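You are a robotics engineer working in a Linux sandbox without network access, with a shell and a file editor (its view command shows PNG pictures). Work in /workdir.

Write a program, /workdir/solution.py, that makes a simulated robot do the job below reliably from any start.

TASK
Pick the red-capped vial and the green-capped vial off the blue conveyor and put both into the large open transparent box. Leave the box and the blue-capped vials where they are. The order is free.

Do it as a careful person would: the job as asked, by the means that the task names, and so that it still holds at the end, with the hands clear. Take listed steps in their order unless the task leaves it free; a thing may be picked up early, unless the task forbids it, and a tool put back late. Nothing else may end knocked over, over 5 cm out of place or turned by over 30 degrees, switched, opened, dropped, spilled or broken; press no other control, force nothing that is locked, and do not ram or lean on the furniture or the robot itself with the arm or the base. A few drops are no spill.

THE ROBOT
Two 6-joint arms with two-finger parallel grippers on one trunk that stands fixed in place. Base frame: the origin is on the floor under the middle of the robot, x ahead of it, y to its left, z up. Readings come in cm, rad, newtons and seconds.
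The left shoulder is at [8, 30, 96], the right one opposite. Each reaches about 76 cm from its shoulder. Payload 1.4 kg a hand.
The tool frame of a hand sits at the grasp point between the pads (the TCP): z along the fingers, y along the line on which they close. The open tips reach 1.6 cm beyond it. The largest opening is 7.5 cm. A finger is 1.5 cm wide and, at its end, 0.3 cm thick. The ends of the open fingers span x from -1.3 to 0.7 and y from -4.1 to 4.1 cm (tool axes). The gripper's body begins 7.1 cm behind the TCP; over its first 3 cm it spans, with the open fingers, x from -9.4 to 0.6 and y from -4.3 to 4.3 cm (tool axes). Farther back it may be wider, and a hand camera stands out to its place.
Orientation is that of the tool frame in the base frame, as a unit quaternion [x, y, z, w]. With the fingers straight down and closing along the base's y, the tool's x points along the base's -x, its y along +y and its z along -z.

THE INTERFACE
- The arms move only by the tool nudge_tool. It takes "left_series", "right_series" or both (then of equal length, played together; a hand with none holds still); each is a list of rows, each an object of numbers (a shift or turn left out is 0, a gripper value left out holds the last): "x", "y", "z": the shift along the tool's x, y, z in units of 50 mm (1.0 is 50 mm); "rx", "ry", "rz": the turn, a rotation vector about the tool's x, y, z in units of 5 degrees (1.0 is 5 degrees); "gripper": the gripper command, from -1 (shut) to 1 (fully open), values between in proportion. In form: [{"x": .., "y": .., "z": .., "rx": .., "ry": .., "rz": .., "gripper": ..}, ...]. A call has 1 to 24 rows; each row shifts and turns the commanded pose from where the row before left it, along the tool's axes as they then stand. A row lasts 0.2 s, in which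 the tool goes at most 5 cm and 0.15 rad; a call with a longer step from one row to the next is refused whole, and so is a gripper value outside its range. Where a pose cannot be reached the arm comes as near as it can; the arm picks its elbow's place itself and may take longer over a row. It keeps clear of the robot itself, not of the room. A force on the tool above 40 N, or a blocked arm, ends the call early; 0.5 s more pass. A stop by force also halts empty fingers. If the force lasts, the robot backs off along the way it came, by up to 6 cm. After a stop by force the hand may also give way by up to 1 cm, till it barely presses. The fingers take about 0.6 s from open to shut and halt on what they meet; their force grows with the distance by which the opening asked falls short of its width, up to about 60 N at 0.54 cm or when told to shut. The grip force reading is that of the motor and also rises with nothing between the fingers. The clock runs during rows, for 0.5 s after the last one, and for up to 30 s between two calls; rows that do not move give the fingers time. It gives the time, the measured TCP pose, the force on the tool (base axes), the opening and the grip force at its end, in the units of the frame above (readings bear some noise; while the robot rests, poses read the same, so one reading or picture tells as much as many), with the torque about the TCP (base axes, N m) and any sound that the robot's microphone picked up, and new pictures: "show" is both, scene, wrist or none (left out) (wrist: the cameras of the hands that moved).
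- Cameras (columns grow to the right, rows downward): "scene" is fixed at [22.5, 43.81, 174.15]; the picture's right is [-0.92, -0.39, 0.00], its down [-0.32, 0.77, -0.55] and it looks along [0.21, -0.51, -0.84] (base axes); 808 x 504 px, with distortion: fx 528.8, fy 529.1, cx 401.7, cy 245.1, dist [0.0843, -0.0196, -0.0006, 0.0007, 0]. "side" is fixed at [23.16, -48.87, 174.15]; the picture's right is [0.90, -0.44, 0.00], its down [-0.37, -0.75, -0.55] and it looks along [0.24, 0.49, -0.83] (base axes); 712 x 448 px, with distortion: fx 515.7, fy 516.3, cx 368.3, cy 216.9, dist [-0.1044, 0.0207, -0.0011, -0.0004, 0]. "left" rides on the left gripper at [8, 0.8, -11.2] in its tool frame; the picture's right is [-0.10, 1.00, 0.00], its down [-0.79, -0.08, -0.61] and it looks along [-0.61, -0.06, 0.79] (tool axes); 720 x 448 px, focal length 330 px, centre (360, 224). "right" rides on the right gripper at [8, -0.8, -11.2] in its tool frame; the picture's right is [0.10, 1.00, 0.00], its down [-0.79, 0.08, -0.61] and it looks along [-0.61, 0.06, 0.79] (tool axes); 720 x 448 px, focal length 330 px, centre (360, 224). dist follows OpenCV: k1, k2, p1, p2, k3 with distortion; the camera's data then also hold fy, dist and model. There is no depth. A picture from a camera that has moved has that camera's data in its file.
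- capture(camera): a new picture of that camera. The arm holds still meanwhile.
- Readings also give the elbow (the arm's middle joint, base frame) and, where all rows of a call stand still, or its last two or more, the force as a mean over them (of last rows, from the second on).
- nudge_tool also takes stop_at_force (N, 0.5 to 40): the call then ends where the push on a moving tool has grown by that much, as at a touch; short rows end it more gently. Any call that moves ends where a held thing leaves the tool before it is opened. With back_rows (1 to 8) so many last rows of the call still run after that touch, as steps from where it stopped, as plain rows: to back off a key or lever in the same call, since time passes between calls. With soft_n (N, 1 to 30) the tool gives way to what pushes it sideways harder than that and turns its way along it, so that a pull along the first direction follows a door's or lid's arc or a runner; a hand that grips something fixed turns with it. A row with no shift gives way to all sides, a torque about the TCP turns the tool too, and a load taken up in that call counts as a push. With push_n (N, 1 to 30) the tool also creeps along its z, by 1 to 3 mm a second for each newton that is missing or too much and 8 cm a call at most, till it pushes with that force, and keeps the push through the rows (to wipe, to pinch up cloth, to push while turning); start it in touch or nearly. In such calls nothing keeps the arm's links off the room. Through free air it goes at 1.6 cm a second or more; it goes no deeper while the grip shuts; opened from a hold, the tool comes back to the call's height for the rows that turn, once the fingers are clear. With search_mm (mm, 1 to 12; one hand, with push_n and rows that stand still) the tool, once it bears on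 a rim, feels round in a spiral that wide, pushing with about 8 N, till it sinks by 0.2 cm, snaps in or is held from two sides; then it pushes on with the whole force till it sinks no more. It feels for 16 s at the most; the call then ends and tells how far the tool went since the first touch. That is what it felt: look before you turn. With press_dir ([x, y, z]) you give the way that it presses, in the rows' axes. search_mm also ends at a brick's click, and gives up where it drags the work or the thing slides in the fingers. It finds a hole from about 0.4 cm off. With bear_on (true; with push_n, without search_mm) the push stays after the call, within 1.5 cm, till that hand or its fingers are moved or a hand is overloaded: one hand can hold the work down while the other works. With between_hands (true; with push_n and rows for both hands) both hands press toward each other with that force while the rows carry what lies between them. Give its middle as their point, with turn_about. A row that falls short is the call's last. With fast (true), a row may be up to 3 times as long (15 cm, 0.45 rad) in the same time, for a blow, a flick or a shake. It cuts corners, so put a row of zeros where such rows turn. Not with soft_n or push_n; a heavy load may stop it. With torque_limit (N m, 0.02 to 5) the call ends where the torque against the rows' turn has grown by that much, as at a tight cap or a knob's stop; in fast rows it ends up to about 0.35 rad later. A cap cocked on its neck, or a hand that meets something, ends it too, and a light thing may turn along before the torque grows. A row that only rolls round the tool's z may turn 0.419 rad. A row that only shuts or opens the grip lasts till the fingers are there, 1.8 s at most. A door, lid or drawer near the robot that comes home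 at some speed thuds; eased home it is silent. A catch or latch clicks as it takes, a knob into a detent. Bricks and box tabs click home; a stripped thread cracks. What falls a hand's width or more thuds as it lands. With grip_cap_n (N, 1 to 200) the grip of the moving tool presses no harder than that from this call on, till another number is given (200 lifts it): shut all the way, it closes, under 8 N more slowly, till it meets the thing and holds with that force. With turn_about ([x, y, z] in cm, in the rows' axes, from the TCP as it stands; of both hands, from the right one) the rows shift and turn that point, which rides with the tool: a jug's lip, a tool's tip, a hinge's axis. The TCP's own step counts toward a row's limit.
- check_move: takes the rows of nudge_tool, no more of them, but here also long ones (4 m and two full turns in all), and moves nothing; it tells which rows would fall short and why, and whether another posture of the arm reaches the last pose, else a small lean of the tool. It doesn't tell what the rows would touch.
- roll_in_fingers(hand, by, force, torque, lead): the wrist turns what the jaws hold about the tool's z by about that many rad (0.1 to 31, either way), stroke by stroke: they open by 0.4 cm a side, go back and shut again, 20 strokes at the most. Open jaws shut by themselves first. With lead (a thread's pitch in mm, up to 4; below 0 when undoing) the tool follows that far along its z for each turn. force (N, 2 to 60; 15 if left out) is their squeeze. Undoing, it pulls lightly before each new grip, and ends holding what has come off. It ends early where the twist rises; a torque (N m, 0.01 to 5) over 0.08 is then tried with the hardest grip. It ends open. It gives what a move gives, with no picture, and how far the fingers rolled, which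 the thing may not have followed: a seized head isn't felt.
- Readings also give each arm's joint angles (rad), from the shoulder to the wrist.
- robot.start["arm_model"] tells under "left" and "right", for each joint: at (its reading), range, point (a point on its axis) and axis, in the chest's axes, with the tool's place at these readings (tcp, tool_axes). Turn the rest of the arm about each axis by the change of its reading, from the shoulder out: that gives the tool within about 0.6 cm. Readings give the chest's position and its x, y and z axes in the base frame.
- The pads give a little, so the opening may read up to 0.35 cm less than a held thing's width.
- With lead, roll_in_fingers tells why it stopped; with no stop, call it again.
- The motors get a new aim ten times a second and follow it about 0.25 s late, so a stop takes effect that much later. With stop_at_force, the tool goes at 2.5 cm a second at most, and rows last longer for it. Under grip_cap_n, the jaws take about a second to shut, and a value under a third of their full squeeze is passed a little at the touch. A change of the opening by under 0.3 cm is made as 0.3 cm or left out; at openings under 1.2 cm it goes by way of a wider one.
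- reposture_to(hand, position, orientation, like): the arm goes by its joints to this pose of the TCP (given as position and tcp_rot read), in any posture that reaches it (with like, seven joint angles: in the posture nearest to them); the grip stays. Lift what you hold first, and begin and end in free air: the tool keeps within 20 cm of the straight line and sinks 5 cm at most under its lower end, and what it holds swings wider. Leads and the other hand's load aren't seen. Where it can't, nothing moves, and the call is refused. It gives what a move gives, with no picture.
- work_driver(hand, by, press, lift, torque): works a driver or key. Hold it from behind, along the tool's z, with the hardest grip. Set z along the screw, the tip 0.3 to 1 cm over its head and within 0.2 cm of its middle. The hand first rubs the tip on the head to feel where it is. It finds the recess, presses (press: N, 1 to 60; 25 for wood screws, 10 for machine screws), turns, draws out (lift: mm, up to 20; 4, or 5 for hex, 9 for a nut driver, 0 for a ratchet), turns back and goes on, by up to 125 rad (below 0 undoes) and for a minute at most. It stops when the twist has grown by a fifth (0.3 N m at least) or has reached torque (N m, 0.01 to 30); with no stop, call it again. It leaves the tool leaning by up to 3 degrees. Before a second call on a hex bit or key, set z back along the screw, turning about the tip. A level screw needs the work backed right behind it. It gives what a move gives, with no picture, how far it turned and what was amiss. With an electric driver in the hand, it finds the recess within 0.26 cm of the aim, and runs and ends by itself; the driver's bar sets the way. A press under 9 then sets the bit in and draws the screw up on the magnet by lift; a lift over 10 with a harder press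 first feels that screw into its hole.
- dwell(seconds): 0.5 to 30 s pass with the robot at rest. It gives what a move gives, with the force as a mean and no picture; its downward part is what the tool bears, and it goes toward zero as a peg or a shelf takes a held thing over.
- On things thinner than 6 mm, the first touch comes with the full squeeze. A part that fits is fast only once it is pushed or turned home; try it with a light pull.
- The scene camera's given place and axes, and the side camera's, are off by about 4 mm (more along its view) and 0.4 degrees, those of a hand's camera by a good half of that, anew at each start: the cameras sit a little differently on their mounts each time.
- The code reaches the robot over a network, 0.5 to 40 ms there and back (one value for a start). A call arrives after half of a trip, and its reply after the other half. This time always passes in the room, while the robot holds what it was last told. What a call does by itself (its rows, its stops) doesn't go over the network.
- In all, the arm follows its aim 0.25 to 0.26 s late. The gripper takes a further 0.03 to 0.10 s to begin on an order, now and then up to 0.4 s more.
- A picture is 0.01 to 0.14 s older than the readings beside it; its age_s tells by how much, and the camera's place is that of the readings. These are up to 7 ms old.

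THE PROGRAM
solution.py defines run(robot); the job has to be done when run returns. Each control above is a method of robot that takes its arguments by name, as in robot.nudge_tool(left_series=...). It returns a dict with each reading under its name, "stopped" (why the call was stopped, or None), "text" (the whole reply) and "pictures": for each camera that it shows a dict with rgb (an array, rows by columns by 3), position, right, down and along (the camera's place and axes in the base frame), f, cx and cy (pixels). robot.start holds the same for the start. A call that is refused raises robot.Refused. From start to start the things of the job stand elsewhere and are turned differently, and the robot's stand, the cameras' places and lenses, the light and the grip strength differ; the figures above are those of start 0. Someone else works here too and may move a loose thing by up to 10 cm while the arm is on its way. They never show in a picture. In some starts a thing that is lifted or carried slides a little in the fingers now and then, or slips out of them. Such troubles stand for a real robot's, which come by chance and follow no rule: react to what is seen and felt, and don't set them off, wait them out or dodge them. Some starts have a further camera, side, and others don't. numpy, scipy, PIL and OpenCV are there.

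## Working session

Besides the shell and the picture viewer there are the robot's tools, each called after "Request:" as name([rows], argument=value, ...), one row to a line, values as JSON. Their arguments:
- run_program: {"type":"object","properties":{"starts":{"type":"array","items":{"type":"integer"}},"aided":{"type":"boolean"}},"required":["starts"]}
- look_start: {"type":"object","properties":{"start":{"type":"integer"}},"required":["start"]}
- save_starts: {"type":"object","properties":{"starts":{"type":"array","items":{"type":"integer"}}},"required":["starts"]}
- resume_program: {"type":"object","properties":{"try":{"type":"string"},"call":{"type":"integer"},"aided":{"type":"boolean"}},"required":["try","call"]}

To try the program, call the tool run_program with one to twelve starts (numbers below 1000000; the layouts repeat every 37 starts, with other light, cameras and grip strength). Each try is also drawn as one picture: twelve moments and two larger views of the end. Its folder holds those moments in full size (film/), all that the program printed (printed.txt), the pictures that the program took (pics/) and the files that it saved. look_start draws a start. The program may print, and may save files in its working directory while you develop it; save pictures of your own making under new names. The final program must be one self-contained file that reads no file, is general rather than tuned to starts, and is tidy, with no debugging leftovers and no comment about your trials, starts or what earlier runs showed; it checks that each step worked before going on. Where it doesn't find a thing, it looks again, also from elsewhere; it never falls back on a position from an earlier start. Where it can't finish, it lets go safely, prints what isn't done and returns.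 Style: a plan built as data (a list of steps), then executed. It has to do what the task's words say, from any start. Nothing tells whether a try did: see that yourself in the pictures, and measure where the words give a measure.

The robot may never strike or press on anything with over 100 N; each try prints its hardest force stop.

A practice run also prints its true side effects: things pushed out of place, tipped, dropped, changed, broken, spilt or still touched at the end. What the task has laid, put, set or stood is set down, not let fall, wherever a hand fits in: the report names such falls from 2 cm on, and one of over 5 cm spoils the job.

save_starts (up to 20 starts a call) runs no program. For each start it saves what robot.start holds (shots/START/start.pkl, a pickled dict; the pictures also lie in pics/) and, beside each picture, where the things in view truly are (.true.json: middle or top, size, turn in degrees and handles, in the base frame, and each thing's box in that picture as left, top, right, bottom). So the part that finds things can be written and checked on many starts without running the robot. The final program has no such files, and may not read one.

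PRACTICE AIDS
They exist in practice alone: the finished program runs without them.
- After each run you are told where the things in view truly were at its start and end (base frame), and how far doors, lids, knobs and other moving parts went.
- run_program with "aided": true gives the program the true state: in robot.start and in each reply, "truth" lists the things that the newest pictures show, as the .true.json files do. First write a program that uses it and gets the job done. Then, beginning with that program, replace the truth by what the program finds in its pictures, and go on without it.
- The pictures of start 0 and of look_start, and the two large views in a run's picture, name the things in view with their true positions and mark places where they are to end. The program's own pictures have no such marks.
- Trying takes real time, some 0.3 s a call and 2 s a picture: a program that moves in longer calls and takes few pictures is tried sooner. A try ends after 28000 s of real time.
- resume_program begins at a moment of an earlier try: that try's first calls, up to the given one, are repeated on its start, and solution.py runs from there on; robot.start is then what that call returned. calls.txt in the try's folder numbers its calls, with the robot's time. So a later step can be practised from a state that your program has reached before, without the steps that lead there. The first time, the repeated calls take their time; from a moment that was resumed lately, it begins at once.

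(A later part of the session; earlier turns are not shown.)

View /workdir/runs/014_start169/film.png

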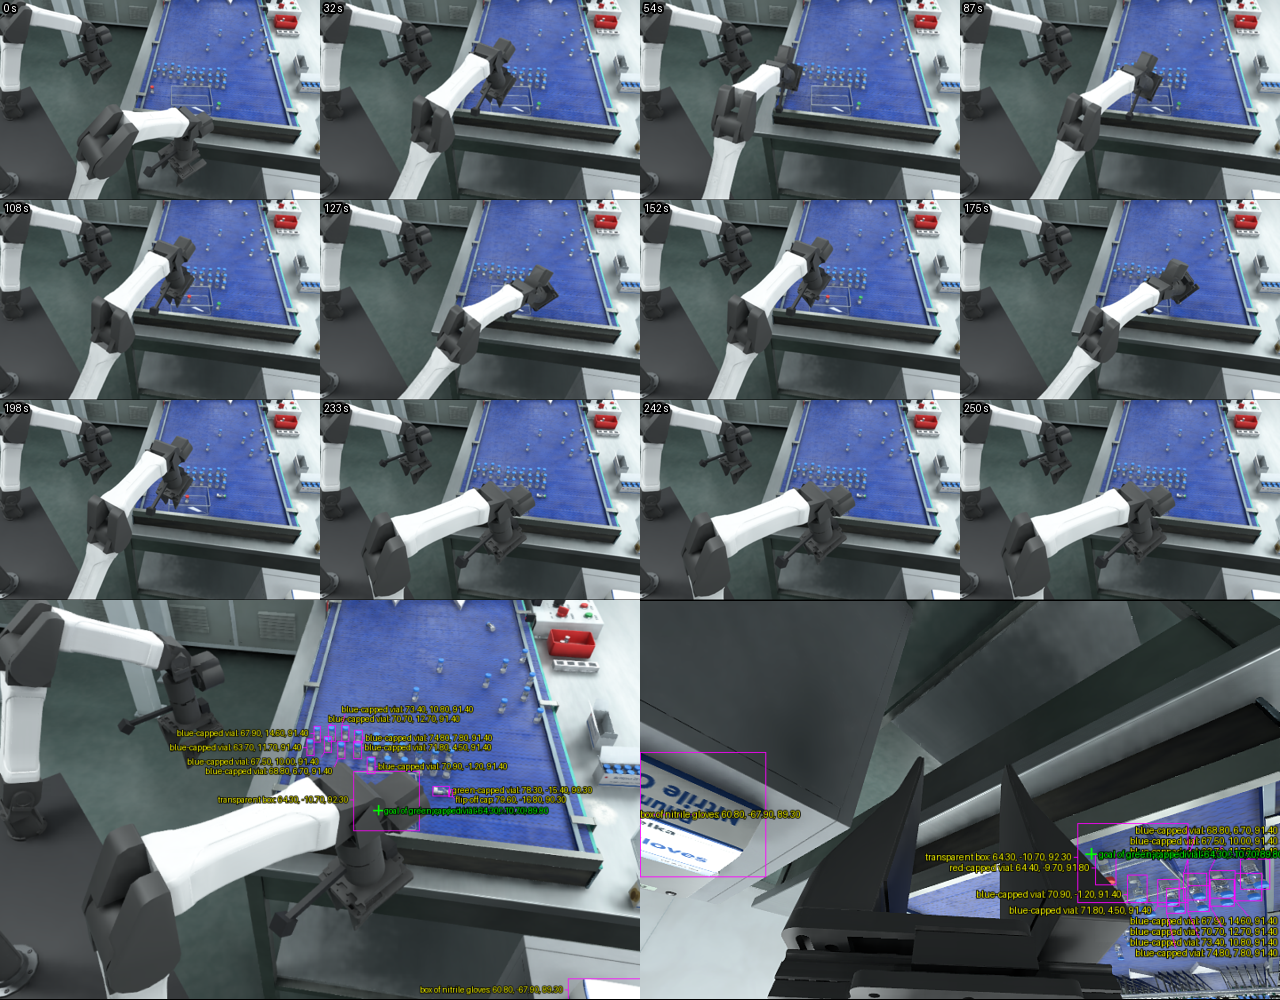

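```bash
cd /workdir; cat src/a_head.py; cat src/e_plan.py
```

```text
"""Put the red-capped and the green-capped vial into the open transparent box.

The fixed cameras give a map of the belt: vials, box and rails. A hand finds its
own true pose in that map from the caps its camera sees. Grips and set-down places
are chosen for the room they leave round the fingers and the hand camera. The job
is a list of steps; each checks its result, and a setback leads to a new plan.
Lengths are in cm, angles in rad, places in the base frame.
"""

import copy
import itertools
from dataclasses import dataclass
from functools import cached_property

import cv2
import numpy as np
from scipy import ndimage
from scipy.optimize import least_squares, minimize
from scipy.spatial import cKDTree
from scipy.spatial.transform import Rotation

COLOURS = ("red", "green")
SIDES = ("left", "right")
UP = np.array([0.0, 0.0, 1.0])

# The equipment.
BELT_Z = 89.5
RAIL_Z = 91.0                       # the highest of the conveyor's rails
VIAL_RADIUS, VIAL_HEIGHT = 0.8, 3.8
CAP_RADIUS, CAP_HEIGHT = 0.71, 0.52
CAP_UP = VIAL_HEIGHT - CAP_HEIGHT / 2       # from a vial's foot to the middle of its cap
CAP_Z = BELT_Z + CAP_UP
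BOX_HALF = np.array([8.0, 5.5])
BOX_WALL, BOX_FLOOR, BOX_HEIGHT = 0.5, 0.35, 5.5
BOX_EDGES = ((BOX_HALF - 0.15, BELT_Z + 5.43), (BOX_HALF - 0.2, BELT_Z + 0.15))   # its bright outlines
WORK_MIDDLE, WORK_RADIUS = (55.0, 0.0), 70.0
SIDE_DOUBT = np.diag([0.8] * 3 + [0.011] * 3) ** 2      # of the side camera's pose against the scene camera's

# The hands.
FULL_OPENING, RELEASE_PLAY = 7.5, 1.2
PAD_MIDDLE = np.array([-0.1, 0.0, 0.45])    # the point in tool axes that goes on a standing vial
PAD_END = np.array([0.0, 0.0, 1.1])         # and the one that goes on a lying vial
PAD_CORNER = np.array([0.7, 0.0, 1.55])
GRIP_HEIGHT = 2.0                   # above a standing vial's foot, down to which the pads cover it
GRIP_FORCE = 15.0
TILTS = np.radians(np.arange(12, 69, 4))
LEAST_SLACK = 0.8                   # how far a pose has to be inside the arm's reach
ROUGHLY, IN_LINE, EXACTLY = (0.6, 0.5, 0.6), (0.3, 0.13, 0.6), (0.35, 0.13, 0.25)    # ahead, aside, up
SMALL_STEP = np.array([0.12, 0.3, 0.3])
CARRY_MARGIN = 1.8                  # by which a held vial passes over the box's rim
SEARCH_POINTS = ((55, 22), (50, 38), (66, 10), (66, 30), (56, -8))     # ahead, and inward from a hand's home
ATTEMPTS = 8


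class Setback(Exception):
    """A step did not have its intended result."""


def turn(vector):
    return Rotation.from_rotvec(vector).as_matrix()


def turn_between(start, end):
    """The rotation vector, in the axes of start, that leads from start to end."""
    return Rotation.from_matrix(start.T @ end).as_rotvec()


def unit(vectors):
    return vectors / np.linalg.norm(vectors, axis=-1, keepdims=True)


def at_height(xy, z):
    xy = np.asarray(xy, float)
    return np.concatenate([xy, np.full(xy.shape[:-1] + (1,), z)], axis=-1)


@dataclass(frozen=True)
class Frame:
    """A place and a direction on the belt's plane."""
    x: float
    y: float
    yaw: float

    @property
    def origin(self):
        return np.array([self.x, self.y])

    @property
    def axes(self):
        c, s = np.cos(self.yaw), np.sin(self.yaw)
        return np.array([[c, s], [-s, c]])

    def local(self, points):
        return (np.asarray(points)[..., :2] - self.origin) @ self.axes.T

    def world(self, points):
        return np.asarray(points) @ self.axes + self.origin



# ---------------------------------------------------------------- choosing grips and places

@dataclass(frozen=True)
class Stance:
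    """A pose of a hand at the work, with the opening of its fingers."""
    place: np.ndarray
    axes: np.ndarray
    opening: float
    cost: float


def choices(*values):
    """All combinations of these values, as one array for each."""
    return (array.ravel() for array in np.meshgrid(*values, indexing="ij"))


def crowding(room):
    """The cost of leaving so many cm between the hand and something else; more than a graze is ruled out."""
    return np.where(room < -0.4, np.inf, 8 * np.maximum(1.1 - room, 0) ** 2 + 30 * np.maximum(0.2 - room, 0))


def pose_costs(world, hand, colour, places, axes, opening):
    """The cost of these poses for lack of room and of reach."""
    fingers, camera = (carried(points, places, axes) for points in hand_points(hand.side, opening))
    room = np.minimum(world.clearance(fingers, colour, carried(PAD_END[None], places, axes)).min(axis=1),
                      world.clearance(camera, colour).min(axis=1) - 0.2)
    lowest = camera[..., 2].min(axis=1)
    return (crowding(room) - 0.1 * np.minimum(room, 2) + 0.5 * np.maximum(2 - hand.slack(places, axes), 0) ** 2
            + 2 * np.maximum(RAIL_Z + 0.8 - lowest, 0) ** 2 + 20 * np.maximum(BELT_Z + 0.6 - lowest, 0))


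def fingertips(hand, axes):
    """The height of the fingers' lowest point above the TCP."""
    return (axes[..., 2, :] @ hand_points(hand.side, 3.0)[0].T).min(axis=-1)


def standing_grips(hand, vial):
    """Poses round a standing vial, the pads reaching well down its body: places, axes, tilts, costs."""
    swerve, tilt, lean, lift = choices(np.radians(np.arange(-75, 76, 7.5)), TILTS,
                                       np.radians([0, -10, 10, -20, 20]), [0, 0.25, 0.5])
    axes = hand_axes(hand.reach.heading(vial.cap) + swerve, tilt, lean)
    overlap = np.min((PAD_CORNER - PAD_MIDDLE)[::2] / np.abs(axes[:, 2, ::2]), axis=1)
    places = vial.foot + np.outer(GRIP_HEIGHT + lift + overlap, UP) - axes @ PAD_MIDDLE
    return places, axes, tilt, 0.5 * swerve ** 2 + 12 * lean ** 2 + 2 * lift + 4 * lift ** 2


def lying_grips(hand, vial):
    """Poses round a lying vial, by its sides or else by its ends: places, axes, tilts, costs."""
    quarter, askew, tilt, along = choices(np.arange(4), np.radians([0, -8, 8, -16, 16, -24, 24]), TILTS, [0, -0.5, 0.5])
    by_ends = quarter % 2
    heading = np.arctan2(vial.axis[1], vial.axis[0]) + quarter * np.pi / 2 + askew
    swerve = (heading - hand.reach.heading(vial.middle) + np.pi) % (2 * np.pi) - np.pi
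    axes = hand_axes(heading, tilt)
    places = vial.middle + np.outer(along * (1 - by_ends) - 0.2, vial.axis) - axes @ PAD_END
    places[:, 2] = vial.middle[2] - VIAL_RADIUS + 0.1 - fingertips(hand, axes)
    cost = 0.5 * swerve ** 2 + 25 * askew ** 2 + along ** 2 + 3 * by_ends
    keep = np.abs(swerve) < 1.75
    return places[keep], axes[keep], tilt[keep], cost[keep]


def grips(world, hand, colour):
    """The best way to take a vial for each tilt of the fingers, the cheapest first."""
    vial = world.vials[colour]
    places, axes, tilts, costs = (standing_grips if vial.standing else lying_grips)(hand, vial)
    reached = hand.slack(places, axes) > LEAST_SLACK
    if not reached.any():
        return []
    places, axes, tilts, costs = places[reached], axes[reached], tilts[reached], costs[reached]
    best = {}
    for opening in (2.3, 2.9, 3.8) if vial.standing else (2.5, 3.2, 4.0, 5.2, 6.0):
        play = vial.distance(carried(hand_points(hand.side, opening)[0], places, axes)).min(axis=1)
        totals = costs + crowding(play + 0.25) + pose_costs(world, hand, colour, places, axes, opening)
        for index in np.nonzero((play > 0.05) & np.isfinite(totals))[0]:
            if tilts[index] not in best or totals[index] < best[tilts[index]].cost:
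                best[tilts[index]] = Stance(places[index], axes[index], opening, totals[index])
    return sorted(best.values(), key=lambda stance: stance.cost)


def in_fingers(vial, place, axes):
    """A vial as it will sit between the pads of a tool at this pose, in tool axes."""
    axis, across = axes.T @ vial.axis, np.array([0.0, 1.0, 0.0])
    axis = unit(axis * (across if abs(axis[1]) > 0.7 else 1 - across))
    return Vial(axes.T @ (vial.middle - place) * (1 - across) + (CAP_UP - VIAL_HEIGHT / 2) * axis, axis)


def resting_places(world, hand, held, spots, axes):
    """Where the TCP goes for a held vial to come just down at these spots."""
    drop = np.minimum(held.lowest(axes[..., 2, :]), fingertips(hand, axes))
    return np.concatenate([spots - (axes @ held.middle)[..., :2], (world.ground(spots) - drop)[..., None]], axis=-1)


def set_down(world, hand, colour, held):
    """The best way to set a held vial down in the box, upright if it can be; None if out of reach."""
    tilts = np.radians(np.arange(0, 81, 4))
    slopes = np.arcsin(np.clip(hand_axes(0.0, tilts)[:, 2] @ held.axis, -1, 1))
    skews = np.pi / 2 - slopes if slopes.max() > 1.4 else np.abs(slopes)
    level = np.nonzero(skews < 0.18)[0]
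    if not len(level):
        return None
    along, across, swerve, pick = choices(np.arange(-5.5, 5.6), np.arange(-3.0, 3.1),
                                          np.radians(np.arange(-60, 61, 12)), level[::1 + len(level) // 8])
    axes = hand_axes(hand.reach.heading(world.box.origin) + swerve, tilts[pick])
    places = resting_places(world, hand, held, world.box.world(np.c_[along, across]), axes)
    keep = hand.slack(places, axes) > LEAST_SLACK
    if not keep.any():
        return None
    places, axes, opening = places[keep], axes[keep], held.width + RELEASE_PLAY
    line = held.middle + np.outer([-1, 0, 1], held.axis) * (VIAL_HEIGHT / 2 - VIAL_RADIUS)
    around = world.clearance(carried(line, places, axes), colour).min(axis=1) - VIAL_RADIUS
    costs = (pose_costs(world, hand, colour, places, axes, opening) + crowding(around - 0.6)
             + 0.5 * swerve[keep] ** 2 + 60 * skews[pick[keep]] ** 2)
    best = costs.argmin()
    return Stance(places[best], axes[best], opening, costs[best]) if np.isfinite(costs[best]) else None


def transfer(world, hand, colour):
    """The best pair of a grip and a set-down in the box with this hand, and its cost."""
    best = (np.inf, None, None)
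    for grip in grips(world, hand, colour):
        if grip.cost - 0.1 >= best[0]:
            break
        down = set_down(world, hand, colour, in_fingers(world.vials[colour], grip.place, grip.axes))
        if down:
            beyond = max(0, *(hand.inward * stance.place[1] - 8 for stance in (grip, down)))   # near the other arm
            best = min(best, (grip.cost + down.cost + 0.02 * beyond ** 2, grip, down), key=lambda option: option[0])
    return best


def best_order(world, hands, colours):
    """The cheapest way to deal with as many of these vials as can be reached, as a list of (hand, colour)."""
    orders = []
    for order in itertools.permutations(sorted(colours)):
        future, moves, total = world.copy(), [], 0.0
        for colour in order:
            options = [transfer(future, hand, colour) + (hand,) for hand in hands]
            cost, grip, down, hand = min(options, key=lambda option: option[0])
            total += min(cost, 1000)
            if grip:
                held = in_fingers(future.vials[colour], grip.place, grip.axes)
                future.vials[colour] = held.carried_to(down.place, down.axes)
                moves.append((hand, colour))
        orders.append((total, moves))
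        if total < 1.0:
            break
    return min(orders, key=lambda order: order[0])[1]
```

```bash
cd /workdir; cat src/f_job.py
```

```text
# ---------------------------------------------------------------- the job

class Job:
    """The steps of the job and the plans made of them. A step raises Setback if it does not have its result."""

    def __init__(self, robot):
        self.robot, self.world = robot, World()
        self.hands = [Hand(robot, side) for side in SIDES]
        self.side_error = None
        self.pick = self.down = None    # the stances for taking a vial and for setting it down
        self.load = None                # the hand and the colour, while a vial is held

    # ---- looking

    def overview(self):
        """The views of the fixed cameras, the side camera's brought in line with the scene camera's."""
        views = [View(self.robot.capture(camera="scene")["pictures"]["scene"])]
        sure = all(hand.parked for hand in self.hands)
        self.world.note_blues(views[0], sure)
        if "side" in self.robot.start["pictures"]:
            side = View(self.robot.capture(camera="side")["pictures"]["side"])
            if self.side_error is None and len(self.world.blues):
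                error, _, matched = align(side, side.place, *self.world.marks(), np.zeros(6), SIDE_DOUBT)
                self.side_error = error if matched >= 5 else None
            if self.side_error is not None:
                views.append(side.corrected(self.side_error, side.place))
                self.world.note_blues(views[1], sure)
        return views

    def loose(self):
        """The colours of the vials that are in no hand."""
        return [colour for colour in COLOURS if not (self.load and colour == self.load[1])]

    def inspect(self, hand=None):
        """Bring the map up to date with the fixed cameras and a hand's; gives the names of what showed."""
        views = self.overview()
        if hand:
            views.append(hand.look(self.world))
        seen = ["box"] if self.world.note_box(views) else []
        return seen + [colour for colour in self.loose() if self.world.note_vial(colour, views)]

    def search(self, names, hands):
        """Look for things from one place after another; gives the names of those that showed nowhere."""
        known = [place for place in map(self.world.place_of, names) if place is not None]
        for hand in hands:
            for point in known + [np.array([x, hand.home[1] + hand.inward * y]) for x, y in SEARCH_POINTS]:
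                if names and point[1] * hand.inward < 12:
                    self.make_way(hand)
                    hand.travel(*hand.lookout(point), 4.0)
                    seen = self.inspect(hand)
                    names = [name for name in names if name not in seen]
        return names

    def find(self, names, hand):
        missing = self.search(names, [hand])
        if missing:
            raise Setback(f"not in sight: {', '.join(missing)}")

    def make_way(self, hand=None):
        """Park the hands but this one."""
        for other in self.hands:
            if other is not hand:
                other.park()

    # ---- the steps

    def get_clear(self):
        """Bring the hands up from wherever a setback has left them. A vial that is held stays held."""
        if self.load:
            self.load[0].pause()
            self.note_loss(*self.load)
        if self.load:
            self.load[0].rise(CARRY_MARGIN)
        self.make_way(self.load and self.load[0])

    def survey(self):
        """Find the box and the vials; the job goes on without a vial that shows nowhere."""
        seen = self.inspect()
        missing = [name for name in ["box"] + self.loose() if name not in seen]
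        for name in self.search(missing, self.load[:1] if self.load else self.hands):
            if name == "box":
                raise Setback("not in sight: box")
            self.world.vials.pop(name, None)

    def hover(self, hand, choose, margin):
        """Bring the hand over the stance that choose gives, and anew if things are moved meanwhile."""
        looked_again = False
        for _ in range(5):
            stance, before = choose(), self.world.copy()
            if stance is None:
                raise Setback(f"the {hand.side} hand has no way to do it")
            if not hand.held:
                hand.open_to(stance.opening)
            hand.travel(*hand.above(stance.place, stance.axes, margin), margin)
            if "box" not in self.inspect(hand) and not looked_again:
                self.find(["box"], hand)
                looked_again = True
            elif self.world.agrees_with(before):
                return stance
        raise Setback("the things do not keep their places")

    def approach(self, hand, colour):
        self.find(["box", colour], hand)
        self.pick = self.hover(hand, lambda: transfer(self.world, hand, colour)[1], 2.5)

    def descend(self, hand, colour):
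        """Lower the open fingers round the vial in stages, aiming anew after each."""
        first, misses = self.world.vials[colour], 0
        offset = self.pick.place - first.middle
        for height, within in ((4.6, IN_LINE), (2.8, IN_LINE), (1.3, IN_LINE), (0.0, EXACTLY)):
            hand.creep(self.world.vials[colour].middle + offset + height * UP, self.pick.axes, within)
            view = hand.look(self.world)
            if self.world.confirm_vial(colour, [view]):
                misses = 0
            elif not self.world.note_vial(colour, self.overview() + [view]) and view.shows(first.cap, 1.0):
                misses += 1     # the box's rim or a finger can hide the cap for a while
            if misses > (1 if first.standing else 2) or np.linalg.norm(self.world.vials[colour].cap - first.cap) > 1.0:
                raise Setback(f"the {colour} vial is not where it was")
        aim = self.world.vials[colour].middle + offset
        hand.settle(aim, self.pick.axes, (0.45, 0.15, 0.4 if first.standing else 0.25))
        ahead, aside, up = hand.gap_to(aim)
        if abs(ahead) > 0.6 or abs(aside) > 0.35 or not -0.5 < up < (0.7 if first.standing else 0.45):
            raise Setback(f"the fingers did not get round the {colour} vial")

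    def grip(self, hand, colour):
        held = in_fingers(self.world.vials[colour], *hand.pose())
        hand.shut()
        if not 0.6 < hand.width / held.width < 1.015:
            hand.open_to(self.pick.opening)
            raise Setback(f"the fingers did not close on the {colour} vial alone")
        hand.held, self.load = held, (hand, colour)
        del self.world.vials[colour]

    def note_loss(self, hand, colour):
        """If the fingers are empty, the vial is to be looked for below them."""
        if not hand.holds:
            below = at_height(hand.pose()[0][:2], BELT_Z + VIAL_RADIUS)
            self.world.vials[colour] = Vial(below, np.array([1.0, 0.0, 0.0]))
            hand.held = self.load = None

    def check_hold(self, hand, colour):
        """Make sure that the vial is in the fingers, and note how far it has slid along its axis."""
        view = hand.look(self.world)
        self.note_loss(hand, colour)
        if not self.load:
            raise Setback(f"the {colour} vial is no longer in the fingers")
        vial = hand.held.carried_to(*hand.pose())
        sightings = [sighting for slide in (0, -0.7, 0.7, -1.4)
                     for sighting in cap_sightings([view], colour, vial.cap + slide * vial.axis)]
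        if sightings and hand.held.width < VIAL_HEIGHT:
            ray = view.rays(sightings[0][1][:2])
            if abs(ray @ vial.axis) < 0.7:
                slide = np.linalg.lstsq(np.c_[vial.axis, -ray], view.place - vial.cap, rcond=None)[0][0]
                hand.held = Vial(hand.held.cap + slide * hand.held.axis, hand.held.axis)

    def lift(self, hand, colour):
        place, axes = hand.pose()
        hand.creep(place + 1.5 * UP, axes, IN_LINE)
        self.check_hold(hand, colour)
        hand.rise(CARRY_MARGIN)
        self.check_hold(hand, colour)

    def carry(self, hand, colour):
        self.down = self.hover(hand, lambda: set_down(self.world, hand, colour, hand.held), CARRY_MARGIN)
        self.check_hold(hand, colour)

    def carry_back(self, hand, colour):
        self.down = self.pick
        hand.travel(*hand.above(self.down.place, self.down.axes, CARRY_MARGIN), CARRY_MARGIN)
        self.check_hold(hand, colour)

    def lower(self, hand, colour):
        """Lower the vial in stages until it is down."""
        axes = self.down.axes
        spot = hand.held.carried_to(self.down.place, axes).middle[:2]
        for height in (5.0, 3.0, 1.2):
            hand.creep(resting_places(self.world, hand, hand.held, spot, axes) + height * UP, axes, IN_LINE)
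            self.check_hold(hand, colour)
        place = resting_places(self.world, hand, hand.held, spot, axes)
        hand.creep(place - 0.15 * UP, axes, (0.5, 0.3, 0.25))
        if hand.pose()[0][2] > place[2] + 0.9:
            raise Setback(f"the {colour} vial did not get all the way down")

    def release(self, hand, colour):
        place, axes = hand.pose()
        self.world.vials[colour] = hand.held.carried_to(place, axes)
        opening, hand.held, self.load = hand.held.width + RELEASE_PLAY, None, None
        hand.open_to(opening)
        if hand.width < opening - 0.6:
            hand.open_to(opening)
        for height in (1.5, 3.0):
            hand.creep(place + height * UP, axes, IN_LINE)
        hand.rise()

    def check_placed(self, hand, colour):
        self.find(["box", colour], hand)
        if not self.world.in_box(colour):
            raise Setback(f"the {colour} vial is not in the box")

    def verify(self):
        self.survey()
        if self.undone():
            raise Setback("a vial is still outside the box")

    # ---- the plans: lists of (step, arguments)

    def undone(self):
        return [colour for colour in COLOURS if not self.world.in_box(colour)]

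    def opening_plan(self):
        return [(self.get_clear, ()), (self.survey, ())]

    def main_plan(self):
        fetch = (self.approach, self.descend, self.grip, self.lift)
        deliver = (self.carry, self.lower, self.release, self.check_placed)
        steps = []
        if self.load and set_down(self.world, *self.load, self.load[0].held):
            steps += [(step, self.load) for step in deliver]
        else:
            steps += self.put_back_plan()
        waiting = [colour for colour in self.undone() if colour in self.world.vials]
        for move in best_order(self.world, self.hands, waiting):
            steps += [(step, move) for step in fetch + deliver]
        return steps + [(self.verify, ()), (self.make_way, ())]

    def put_back_plan(self):
        return [(step, self.load) for step in (self.carry_back, self.lower, self.release) if self.load]

    def execute(self, steps):
        """Do the steps in their order; tells whether all of them had their result."""
        try:
            for step, arguments in steps:
                step(*arguments)
        except (Setback, self.robot.Refused) as setback:
            print(f"Setback: {setback}.")
            return False
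        return True


def run(robot):
    job = Job(robot)
    for _ in range(ATTEMPTS):
        if job.execute(job.opening_plan()) and job.execute(job.main_plan()):
            print("Both vials are in the box.")
            return
    job.execute([(job.get_clear, ())])
    job.execute(job.put_back_plan() + [(job.make_way, ())])
    for colour in job.undone():
        print(f"Not done: the {colour} vial is not seen in the box.")
    if not job.undone():
        print("Not done: both vials were put into the box, but the last checks did not pass.")
```

```bash
cd /workdir; sed -n 1,200p runs/014_start169/trace.txt | cut -c1-220
```

```text
GET_CLEAR #0
SURVEY #0
   box True [ 65.14 -10.45] 142.0 scores [0.79, 0.65] d [0.14 0.75] -0.0 6.1s
   vial red [56.52  4.6  93.01]  seen 1/2 true [56.4, 3.7, 91.4] tilt 0 d [0.12 0.9 ]
   vial green [ 72.2  -19.1   93.02]  seen 1/2 true [72.1, -19.8, 91.2] tilt 0 d [0.1 0.7]
ORDER [('right', 'red'), ('right', 'green')] 10.2s
APPROACH #2 right red
   look #8 r at [ 54.67 -13.65 100.23] n=21 shift [ 0.87  0.69 -0.52] twist [-0.04  0.29 -0.13] sd [0.06 0.07 0.07] w 7.50 F [2.3, 1.4, 1.9] 0.9s
   box True [ 65.13 -10.45] 141.9 scores [0.68, 0.64, 0.79] d [0.13 0.75] -0.1 2.4s
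   vial red [56.53  4.54 93.02]  seen 1/3 true [56.4, 3.7, 91.4] tilt 0 d [0.13 0.84]
   vial green [ 72.21 -19.1   93.02]  seen 1/3 true [72.1, -19.8, 91.2] tilt 0 d [0.11 0.7 ]
   look #15 r at [55.93  4.51 99.2 ] n=26 shift [ 0.67  1.   -0.34] twist [ 0.08  0.49 -0.23] sd [0.06 0.05 0.05] w 3.80 F [3.0, 2.1, 2.0] 0.7s
   box True [ 65.13 -10.45] 141.9 scores [0.87, 0.65, 0.24] d [0.13 0.75] -0.1 3.1s
   vial red [56.47  4.53 93.02]  seen 1/3 true [56.4, 3.7, 91.4] tilt 0 d [0.07 0.83]
   vial green [ 72.22 -19.11  93.02]  seen 1/3 true [72.1, -19.8, 91.2] tilt 0 d [0.12 0.69]
  stance [56.21  4.32 92.88] h34 t44 l0 o3.8 c -0.20
DESCEND #15 right red
   look #18 r at [56.13  4.67 97.4 ] n=17 shift [ 0.61  1.26 -0.41] twist [ 0.08  0.49 -0.37] sd [0.06 0.05 0.04] w 3.80 F [2.3, 2.3, 1.7] 0.7s
   vial red [56.44  4.48 93.08]  seen 1/1 true [56.4, 3.7, 91.4] tilt 0 d [0.04 0.78]
   look #20 r at [56.22  4.27 95.47] n=11 shift [ 0.63  1.25 -0.45] twist [ 0.03  0.6  -0.39] sd [0.06 0.06 0.04] w 3.80 F [6.1, 4.2, 1.8] 0.7s
   vial red [56.46  4.5  93.1 ]  seen 1/1 true [56.4, 3.7, 91.4] tilt 0 d [0.06 0.8 ]
   look #22 r at [56.28  4.22 94.52] n=14 shift [ 0.6   1.2  -0.52] twist [ 0.14  0.71 -0.47] sd [0.07 0.05 0.05] w 3.80 F [5.3, 4.5, 1.5] 0.5s
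   vial red [56.46  4.5  93.03]  seen 1/1 true [56.4, 3.7, 91.4] tilt 0 d [0.06 0.8 ]
   settle #26 ok [ 0.09  0.05 -0.17] z [1.03 0.78 0.4  0.17]
   look #27 r at [56.11  4.14 93.1 ] n=6 shift [ 0.55  1.14 -0.52] twist [ 0.24  0.74 -0.34] sd [0.08 0.07 0.05] w 3.80 F [3.6, 1.8, -0.6] 0.4s
   vial red [56.41  4.51 92.99]  seen 1/1 true [56.4, 3.7, 91.4] tilt 0 d [0.01 0.81]
   settle #27 ok [ 0.12  0.1  -0.25] z [0.25]
GRIP #27 right red
LIFT #28 right red
   look #31 r at [56.15  4.24 94.49] n=9 shift [ 0.58  1.17 -0.44] twist [ 0.22  0.63 -0.52] sd [0.09 0.07 0.06] w 1.45 F [0.4, 1.3, -0.5] 0.7s
   hold [-0.25  0.    0.39] [-0.7  -0.   -0.72] foot [56.53  4.52 90.84] [91.0, 94.8] 0 gf 14.7
   look #35 r at [ 56.06   4.16 100.91] n=27 shift [ 0.56  1.18 -0.32] twist [ 0.02  0.45 -0.34] sd [0.06 0.04 0.05] w 1.45 F [3.2, 0.3, 1.5] 0.5s
   hold [-0.27  0.    0.37] [-0.7  -0.   -0.72] foot [56.49  4.48 97.3 ] [97.3, 101.2] 1 gf 14.3
CARRY #35 right red
   look #39 r at [ 65.14  -9.57 100.66] n=22 shift [ 0.89  1.03 -0.27] twist [-0.09  0.37 -0.18] sd [0.04 0.05 0.04] w 1.45 F [-7.4, -2.3, -1.7] 0.5s
   box True [ 65.14 -10.45] 141.9 scores [0.75, 0.63, 0.49] d [0.14 0.75] -0.1 2.3s
   vial green [ 72.26 -19.02  93.04]  seen 1/3 true [72.1, -19.8, 91.2] tilt 0 d [0.16 0.78]
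   look #40 r at [ 65.15  -9.56 100.66] n=22 shift [ 0.89  1.05 -0.28] twist [-0.06  0.37 -0.17] sd [0.03 0.04 0.03] w 1.45 F [-6.6, -1.7, -2.2] 0.5s
   hold [-0.28  0.    0.36] [-0.7  -0.   -0.72] foot [65.78 -9.33 97.09] [97.2, 101.1] 3 gf 14.9
  stance [64.94 -9.49 93.47] h18 t44 l0 o2.8 c -0.14
LOWER #40 right red
   look #43 r at [65.07 -9.77 98.33] n=18 shift [ 0.98  0.81 -0.35] twist [0.18 0.36 0.04] sd [0.04 0.06 0.04] w 1.45 F [-6.7, -2.8, -2.3] 0.6s
   hold [-0.28  0.    0.36] [-0.7  -0.   -0.72] foot [65.53 -9.62 94.74] [94.9, 98.7] 1 gf 15.3
   look #45 r at [64.91 -9.61 96.47] n=9 shift [ 0.96  0.82 -0.38] twist [0.36 0.4  0.1 ] sd [0.06 0.06 0.06] w 1.45 F [3.6, 0.5, 1.2] 0.6s
   hold [-0.3   0.    0.34] [-0.7  -0.   -0.72] foot [65.27 -9.49 92.89] [93.0, 96.8] 2 gf 14.9
   look #47 r at [64.98 -9.47 94.51] n=9 shift [ 0.96  0.86 -0.41] twist [0.4  0.88 0.2 ] sd [0.06 0.06 0.06] w 1.45 F [7.3, 1.8, 1.0] 0.7s
   hold [-0.29  0.    0.35] [-0.7  -0.   -0.72] foot [65.32 -9.36 90.9 ] [91.0, 94.8] 2 gf 14.7
   settle #50 ok [-0.08 -0.02 -0.13] z [1.21 0.55 0.39 0.13]
RELEASE #50 right red
CHECK_PLACED #56 right red
   look #62 r at [ 53.73 -13.93 100.56] n=15 shift [ 0.88  0.86 -0.6 ] twist [-0.14  0.25 -0.27] sd [0.08 0.07 0.08] w 2.83 F [6.0, 2.2, 1.3] 0.7s
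   box True [ 65.11 -10.45] 142.2 scores [0.63, 0.65, 0.79] d [0.11 0.75] 0.2 2.2s
   vial red [65.3  -9.39 93.4 ]  seen 1/3 true [65.1, -10.2, 91.8] tilt 0 d [0.2  0.81]
   vial green [ 72.27 -19.05  93.03]  seen 1/3 true [72.1, -19.8, 91.2] tilt 0 d [0.17 0.75]
APPROACH #62 right green
   look #66 r at [ 53.55 -14.28 100.86] n=15 shift [ 0.85  0.86 -0.59] twist [-0.21  0.22 -0.26] sd [0.07 0.06 0.07] w 2.83 F [-0.2, 0.6, -0.2] 0.5s
   box True [ 65.11 -10.44] 142.1 scores [0.61, 0.65, 0.81] d [0.11 0.76] 0.1 2.3s
   vial red [65.26 -9.4  93.41]  seen 1/3 true [65.1, -10.2, 91.8] tilt 0 d [0.16 0.8 ]
   vial green [ 72.26 -19.06  93.06]  seen 1/3 true [72.1, -19.8, 91.2] tilt 0 d [0.16 0.74]
   look #72 r at [ 72.03 -19.11  99.81] n=13 shift [ 1.05  0.73 -0.37] twist [-0.24  0.35 -0.42] sd [0.13 0.07 0.07] w 2.83 F [3.5, 1.0, 1.3] 0.6s
   box True [ 65.06 -10.45] 141.7 scores [0.28, 0.8, 0.09] d [0.06 0.75] -0.3 2.2s
   vial red [65.21 -9.34 93.38]  seen 1/3 true [65.1, -10.2, 91.8] tilt 0 d [0.11 0.86]
   vial green [ 72.33 -19.19  93.19]  seen 1/3 true [72.1, -19.8, 91.2] tilt 0 d [0.23 0.61]
  stance [ 71.85 -19.1   93.38] h-6 t48 l20 o2.9 c 14.50
DESCEND #72 right green
   look #75 r at [ 71.84 -19.32  98.49] n=11 shift [ 1.03  0.63 -0.28] twist [-0.03  0.41 -0.21] sd [0.1  0.07 0.06] w 2.83 F [3.3, -0.1, 0.9] 0.7s
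   vial green [ 72.33 -19.19  93.19]  seen 0/1 true [72.1, -19.8, 91.2] tilt 0 d [0.23 0.61]
   vial green [ 72.26 -19.12  93.03]  seen 1/3 true [72.1, -19.8, 91.2] tilt 0 d [0.16 0.68]
   look #80 r at [ 71.89 -19.    96.03] n=7 shift [ 1.16  0.69 -0.37] twist [-0.08  0.39 -0.43] sd [0.09 0.06 0.06] w 2.83 F [1.3, 0.8, 1.0] 0.5s
   vial green [ 72.22 -19.08  93.01]  seen 1/1 true [72.1, -19.8, 91.2] tilt 0 d [0.12 0.72]
   look #82 r at [ 71.86 -18.99  94.4 ] n=2 shift [ 1.13  0.64 -0.43] twist [-0.06  0.4  -0.33] sd [0.1  0.06 0.06] w 2.86 F [6.0, 0.8, 2.0] 0.2s
   vial green [ 72.24 -19.03  93.06]  seen 1/1 true [72.1, -19.8, 91.2] tilt 0 d [0.14 0.77]
   settle #92 LEFT [ 0.02  0.03 -0.51] z [1.16 0.96 0.82 0.78 0.79 0.72 0.7  0.68 0.65 0.6  0.51]
   look #93 r at [ 71.76 -19.06  93.79] n=5 shift [ 1.15  0.54 -0.39] twist [-0.11  0.26 -0.39] sd [0.07 0.06 0.05] w 2.86 F [4.8, 0.5, 3.1] 0.3s
   vial green [ 72.23 -18.94  93.01]  seen 1/1 true [72.1, -19.8, 91.2] tilt 0 d [0.13 0.86]
   settle #97 ok [-0.06  0.11 -0.23] z [0.6  0.48 0.47 0.29 0.23]
GRIP #97 right green
   !! 98 stopped in row 1 (right hand): the held thing left the tool; the commanded pose is now the measured one []
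Setback: the right hand was stopped: stopped in row 1 (right hand): the held thing left the tool; the commanded pose is now the measured one.
GET_CLEAR #98
SURVEY #100
   box True [ 64.4  -10.14] 138.9 scores [0.27, 0.7] d [-0.    0.86] -1.1 1.8s
   vial red [64.84 -9.17 93.37]  seen 1/2 true [64.5, -9.9, 91.8] tilt 0 d [0.34 0.73]
   vial green [ 75.29 -17.14  93.02]  seen 1/2 true [75.2, -17.8, 91.2] tilt 0 d [0.09 0.66]
ORDER [('right', 'green')] 0.9s
APPROACH #102 right green
   look #106 r at [ 52.34 -14.2  100.86] n=11 shift [ 0.79  0.63 -0.53] twist [ 0.05  0.02 -0.  ] sd [0.08 0.12 0.12] w 0.00 F [-7.0, -1.9, -4.0] 0.6s
   box True [ 64.52 -10.19] 139.4 scores [0.62, 0.64, 0.73] d [0.12 0.81] -0.6 2.3s
   vial red [64.69 -9.11 93.37]  seen 1/3 true [64.5, -9.9, 91.8] tilt 0 d [0.19 0.79]
   vial green [ 75.28 -17.15  93.02]  seen 1/3 true [75.2, -17.8, 91.2] tilt 0 d [0.08 0.65]
   look #112 r at [ 74.88 -16.9  102.37] n=9 shift [ 0.91  0.66 -0.08] twist [-0.25  0.55 -0.28] sd [0.16 0.08 0.08] w 3.80 F [-8.4, -1.2, -1.6] 0.6s
   box True [ 64.48 -10.14] 140.1 scores [0.36, 0.74, 0.0] d [0.08 0.86] 0.1 2.9s
   vial red [64.64 -9.07 93.39]  seen 1/3 true [64.5, -9.9, 91.8] tilt 0 d [0.14 0.83]
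   vial green [ 75.28 -17.14  93.02]  seen 1/3 true [75.2, -17.8, 91.2] tilt 0 d [0.08 0.66]
  stance [ 74.85 -17.17  92.91] h-4 t56 l20 o3.8 c 10.28
DESCEND #112 right green
   look #115 r at [ 74.98 -17.12  97.74] n=7 shift [ 0.98  0.62 -0.2 ] twist [-0.23  0.42 -0.36] sd [0.09 0.05 0.05] w 3.80 F [0.7, 0.3, 1.7] 0.5s
   vial green [ 75.27 -17.13  93.03]  seen 1/1 true [75.2, -17.8, 91.2] tilt 0 d [0.07 0.67]
   look #117 r at [ 74.96 -17.22  96.15] n=0 shift [ 0.98  0.62 -0.2 ] twist [-0.23  0.42 -0.36] sd [0.11 0.08 0.08] w 3.80 F [-4.0, -0.8, -0.1] 0.1s
   vial green [ 75.27 -17.13  93.03]  seen 0/1 true [75.2, -17.8, 91.2] tilt 0 d [0.07 0.67]
   vial green [ 75.32 -17.1   93.03]  seen 1/3 true [75.2, -17.8, 91.2] tilt 0 d [0.12 0.7 ]
   look #121 r at [ 74.88 -17.19  94.37] n=4 shift [ 1.03  0.63 -0.29] twist [-0.21  0.61 -0.27] sd [0.12 0.05 0.05] w 3.80 F [-7.0, -1.6, -0.3] 0.3s
   vial green [ 75.33 -17.1   93.06]  seen 1/1 true [75.2, -17.8, 91.2] tilt 0 d [0.13 0.7 ]
   settle #122 ok [-0.13 -0.   -0.03] z [0.03]
   look #123 r at [ 75.02 -17.12  92.99] n=0 shift [ 1.03  0.63 -0.29] twist [-0.21  0.61 -0.27] sd [0.13 0.07 0.07] w 3.80 F [4.3, 1.8, -0.4] 0.2s
   vial green [ 75.33 -17.1   93.06]  seen 0/1 true [75.2, -17.8, 91.2] tilt 0 d [0.13 0.7 ]
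   vial green [ 75.41 -17.15  93.05]  seen 1/3 true [75.2, -17.8, 91.2] tilt 0 d [0.21 0.65]
   settle #125 ok [-0.06 -0.05 -0.05] z []
GRIP #125 right green
Setback: the fingers did not close on the green vial alone.
GET_CLEAR #127
SURVEY #130
   box True [64.37 -9.83] 141.1 scores [0.24, 0.71] d [0.07 0.87] 0.1 2.0s
   vial red [64.56 -8.97 93.37]  seen 1/2 true [64.4, -9.7, 91.8] tilt 0 d [0.16 0.73]
   vial green [ 77.2  -17.61  93.04]  seen 1/2 true [78.3, -15.4, 90.3] tilt 91 d [-1.1  -2.21]
ORDER [('right', 'green')] 1.0s
APPROACH #132 right green
   look #136 r at [ 52.39 -14.08 101.06] n=16 shift [ 0.88  0.66 -0.52] twist [-0.06  0.14 -0.04] sd [0.08 0.08 0.08] w 3.80 F [-6.3, -3.0, -2.8] 0.6s
   box True [64.4  -9.88] 141.2 scores [0.65, 0.66, 0.7] d [0.1  0.82] 0.2 2.3s
   vial red [64.58 -8.94 93.43]  seen 1/3 true [64.4, -9.7, 91.8] tilt 0 d [0.18 0.76]
   vial green [ 77.2  -17.61  93.04]  seen 1/3 true [78.3, -15.4, 90.3] tilt 91 d [-1.1  -2.21]
   look #141 r at [ 76.62 -16.74 104.52] n=18 shift [0.82 1.46 0.04] twist [-0.28  0.27  0.28] sd [0.05 0.09 0.06] w 3.80 F [-9.0, -0.5, -1.5] 0.7s
   box True [64.39 -9.84] 141.2 scores [0.24, 0.81, 0.1] d [0.09 0.86] 0.2 2.0s
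   vial red [64.54 -8.9  93.38]  seen 1/3 true [64.4, -9.7, 91.8] tilt 0 d [0.14 0.8 ]
   vial green [ 77.2  -17.61  93.04]  seen 0/3 true [78.3, -15.4, 90.3] tilt 91 d [-1.1  -2.21]
  stance [ 76.83 -17.87  93.05] h40 t64 l-20 o3.8 c 40.59
DESCEND #141 right green
   look #148 r at [ 76.95 -17.91  97.3 ] n=7 shift [ 0.79  1.38 -0.22] twist [0.22 0.5  0.37] sd [0.07 0.1  0.09] w 3.80 F [-3.8, 0.2, -1.5] 0.5s
   vial green [ 77.2  -17.61  93.04]  seen 0/1 true [78.3, -15.4, 90.3] tilt 91 d [-1.1  -2.21]
   vial green [ 79.7  -15.63  90.3 ] [-0.53 -0.85  0.  ] seen 1/3 true [78.3, -15.4, 90.3] tilt 91 d [2.27 1.15]
Setback: the green vial is not where it was.
GET_CLEAR #150
SURVEY #152
   box True [64.37 -9.84] 141.2 scores [0.15, 0.71] d [0.07 0.86] 0.2 1.7s
   vial red [64.53 -8.88 93.39]  seen 1/2 true [64.4, -9.7, 91.8] tilt 0 d [0.13 0.82]
   vial green [ 79.72 -15.81  90.28] [-0.57 -0.82  0.  ] seen 1/2 true [78.3, -15.4, 90.3] tilt 91 d [2.36 0.93]
ORDER [] 0.0s
VERIFY #154
SURVEY #154
   box True [64.37 -9.85] 141.2 scores [0.15, 0.71] d [0.07 0.85] 0.2 1.7s
   vial red [64.52 -8.87 93.39]  seen 1/2 true [64.4, -9.7, 91.8] tilt 0 d [0.12 0.83]
   vial green [ 79.74 -15.96  90.32] [-0.57 -0.82  0.  ] seen 1/2 true [78.3, -15.4, 90.3] tilt 91 d [2.38 0.79]
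Setback: a vial is still outside the box.
GET_CLEAR #156
SURVEY #156
   box True [64.37 -9.85] 141.2 scores [0.15, 0.7] d [0.07 0.85] 0.2 1.8s
   vial red [64.52 -8.86 93.39]  seen 1/2 true [64.4, -9.7, 91.8] tilt 0 d [0.12 0.84]
   vial green [ 79.74 -16.    90.31] [-0.57 -0.82  0.  ] seen 1/2 true [78.3, -15.4, 90.3] tilt 91 d [2.38 0.74]
ORDER [] 0.0s
VERIFY #158
SURVEY #158
   box True [64.37 -9.84] 141.2 scores [0.15, 0.71] d [0.07 0.86] 0.2 1.8s
   vial red [64.52 -8.86 93.39]  seen 1/2 true [64.4, -9.7, 91.8] tilt 0 d [0.12 0.84]
   vial green [ 79.73 -16.02  90.31] [-0.57 -0.82  0.  ] seen 1/2 true [78.3, -15.4, 90.3] tilt 91 d [2.38 0.72]
Setback: a vial is still outside the box.
GET_CLEAR #160
SURVEY #160
   box True [64.37 -9.84] 141.2 scores [0.14, 0.71] d [0.07 0.86] 0.2 2.0s
   vial red [64.52 -8.86 93.39]  seen 1/2 true [64.4, -9.7, 91.8] tilt 0 d [0.12 0.84]
   vial green [ 79.73 -16.02  90.31] [-0.57 -0.82  0.  ] seen 1/2 true [78.3, -15.4, 90.3] tilt 91 d [2.38 0.72]
ORDER [] 0.0s
VERIFY #162
SURVEY #162
   box True [64.37 -9.84] 141.2 scores [0.16, 0.71] d [0.07 0.86] 0.2 2.1s
   vial red [64.52 -8.86 93.39]  seen 1/2 true [64.4, -9.7, 91.8] tilt 0 d [0.12 0.84]
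   vial green [ 79.73 -16.02  90.31] [-0.57 -0.82  0.  ] seen 1/2 true [78.3, -15.4, 90.3] tilt 91 d [2.38 0.72]
Setback: a vial is still outside the box.
GET_CLEAR #164
SURVEY #164
   box True [64.37 -9.84] 141.3 scores [0.16, 0.71] d [0.07 0.86] 0.3 2.1s
   vial red [64.52 -8.86 93.39]  seen 1/2 true [64.4, -9.7, 91.8] tilt 0 d [0.12 0.84]
   vial green [ 79.73 -16.02  90.31] [-0.57 -0.82  0.  ] seen 1/2 true [78.3, -15.4, 90.3] tilt 91 d [2.38 0.72]
ORDER [] 0.0s
VERIFY #166
SURVEY #166
   box True [64.37 -9.84] 141.3 scores [0.15, 0.71] d [0.07 0.86] 0.3 1.8s
   vial red [64.52 -8.86 93.39]  seen 1/2 true [64.4, -9.7, 91.8] tilt 0 d [0.12 0.84]
   vial green [ 79.73 -16.03  90.31] [-0.57 -0.82  0.  ] seen 1/2 true [78.3, -15.4, 90.3] tilt 91 d [2.38 0.72]
Setback: a vial is still outside the box.
GET_CLEAR #168
SURVEY #168
   box True [64.37 -9.84] 141.3 scores [0.15, 0.71] d [0.07 0.86] 0.3 2.0s
   vial red [64.52 -8.86 93.39]  seen 1/2 true [64.4, -9.7, 91.8] tilt 0 d [0.12 0.84]
   vial green [ 79.73 -16.03  90.31] [-0.57 -0.82  0.  ] seen 1/2 true [78.3, -15.4, 90.3] tilt 91 d [2.38 0.72]
ORDER [] 0.0s
VERIFY #170
SURVEY #170
   box True [64.37 -9.84] 141.3 scores [0.15, 0.71] d [0.07 0.86] 0.3 1.9s
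   vial red [64.52 -8.86 93.39]  seen 1/2 true [64.4, -9.7, 91.8] tilt 0 d [0.12 0.84]
   vial green [ 79.73 -16.03  90.31] [-0.57 -0.82  0.  ] seen 1/2 true [78.3, -15.4, 90.3] tilt 91 d [2.38 0.72]
Setback: a vial is still outside the box.
GET_CLEAR #172
Not done: the green vial is not seen in the box.
```

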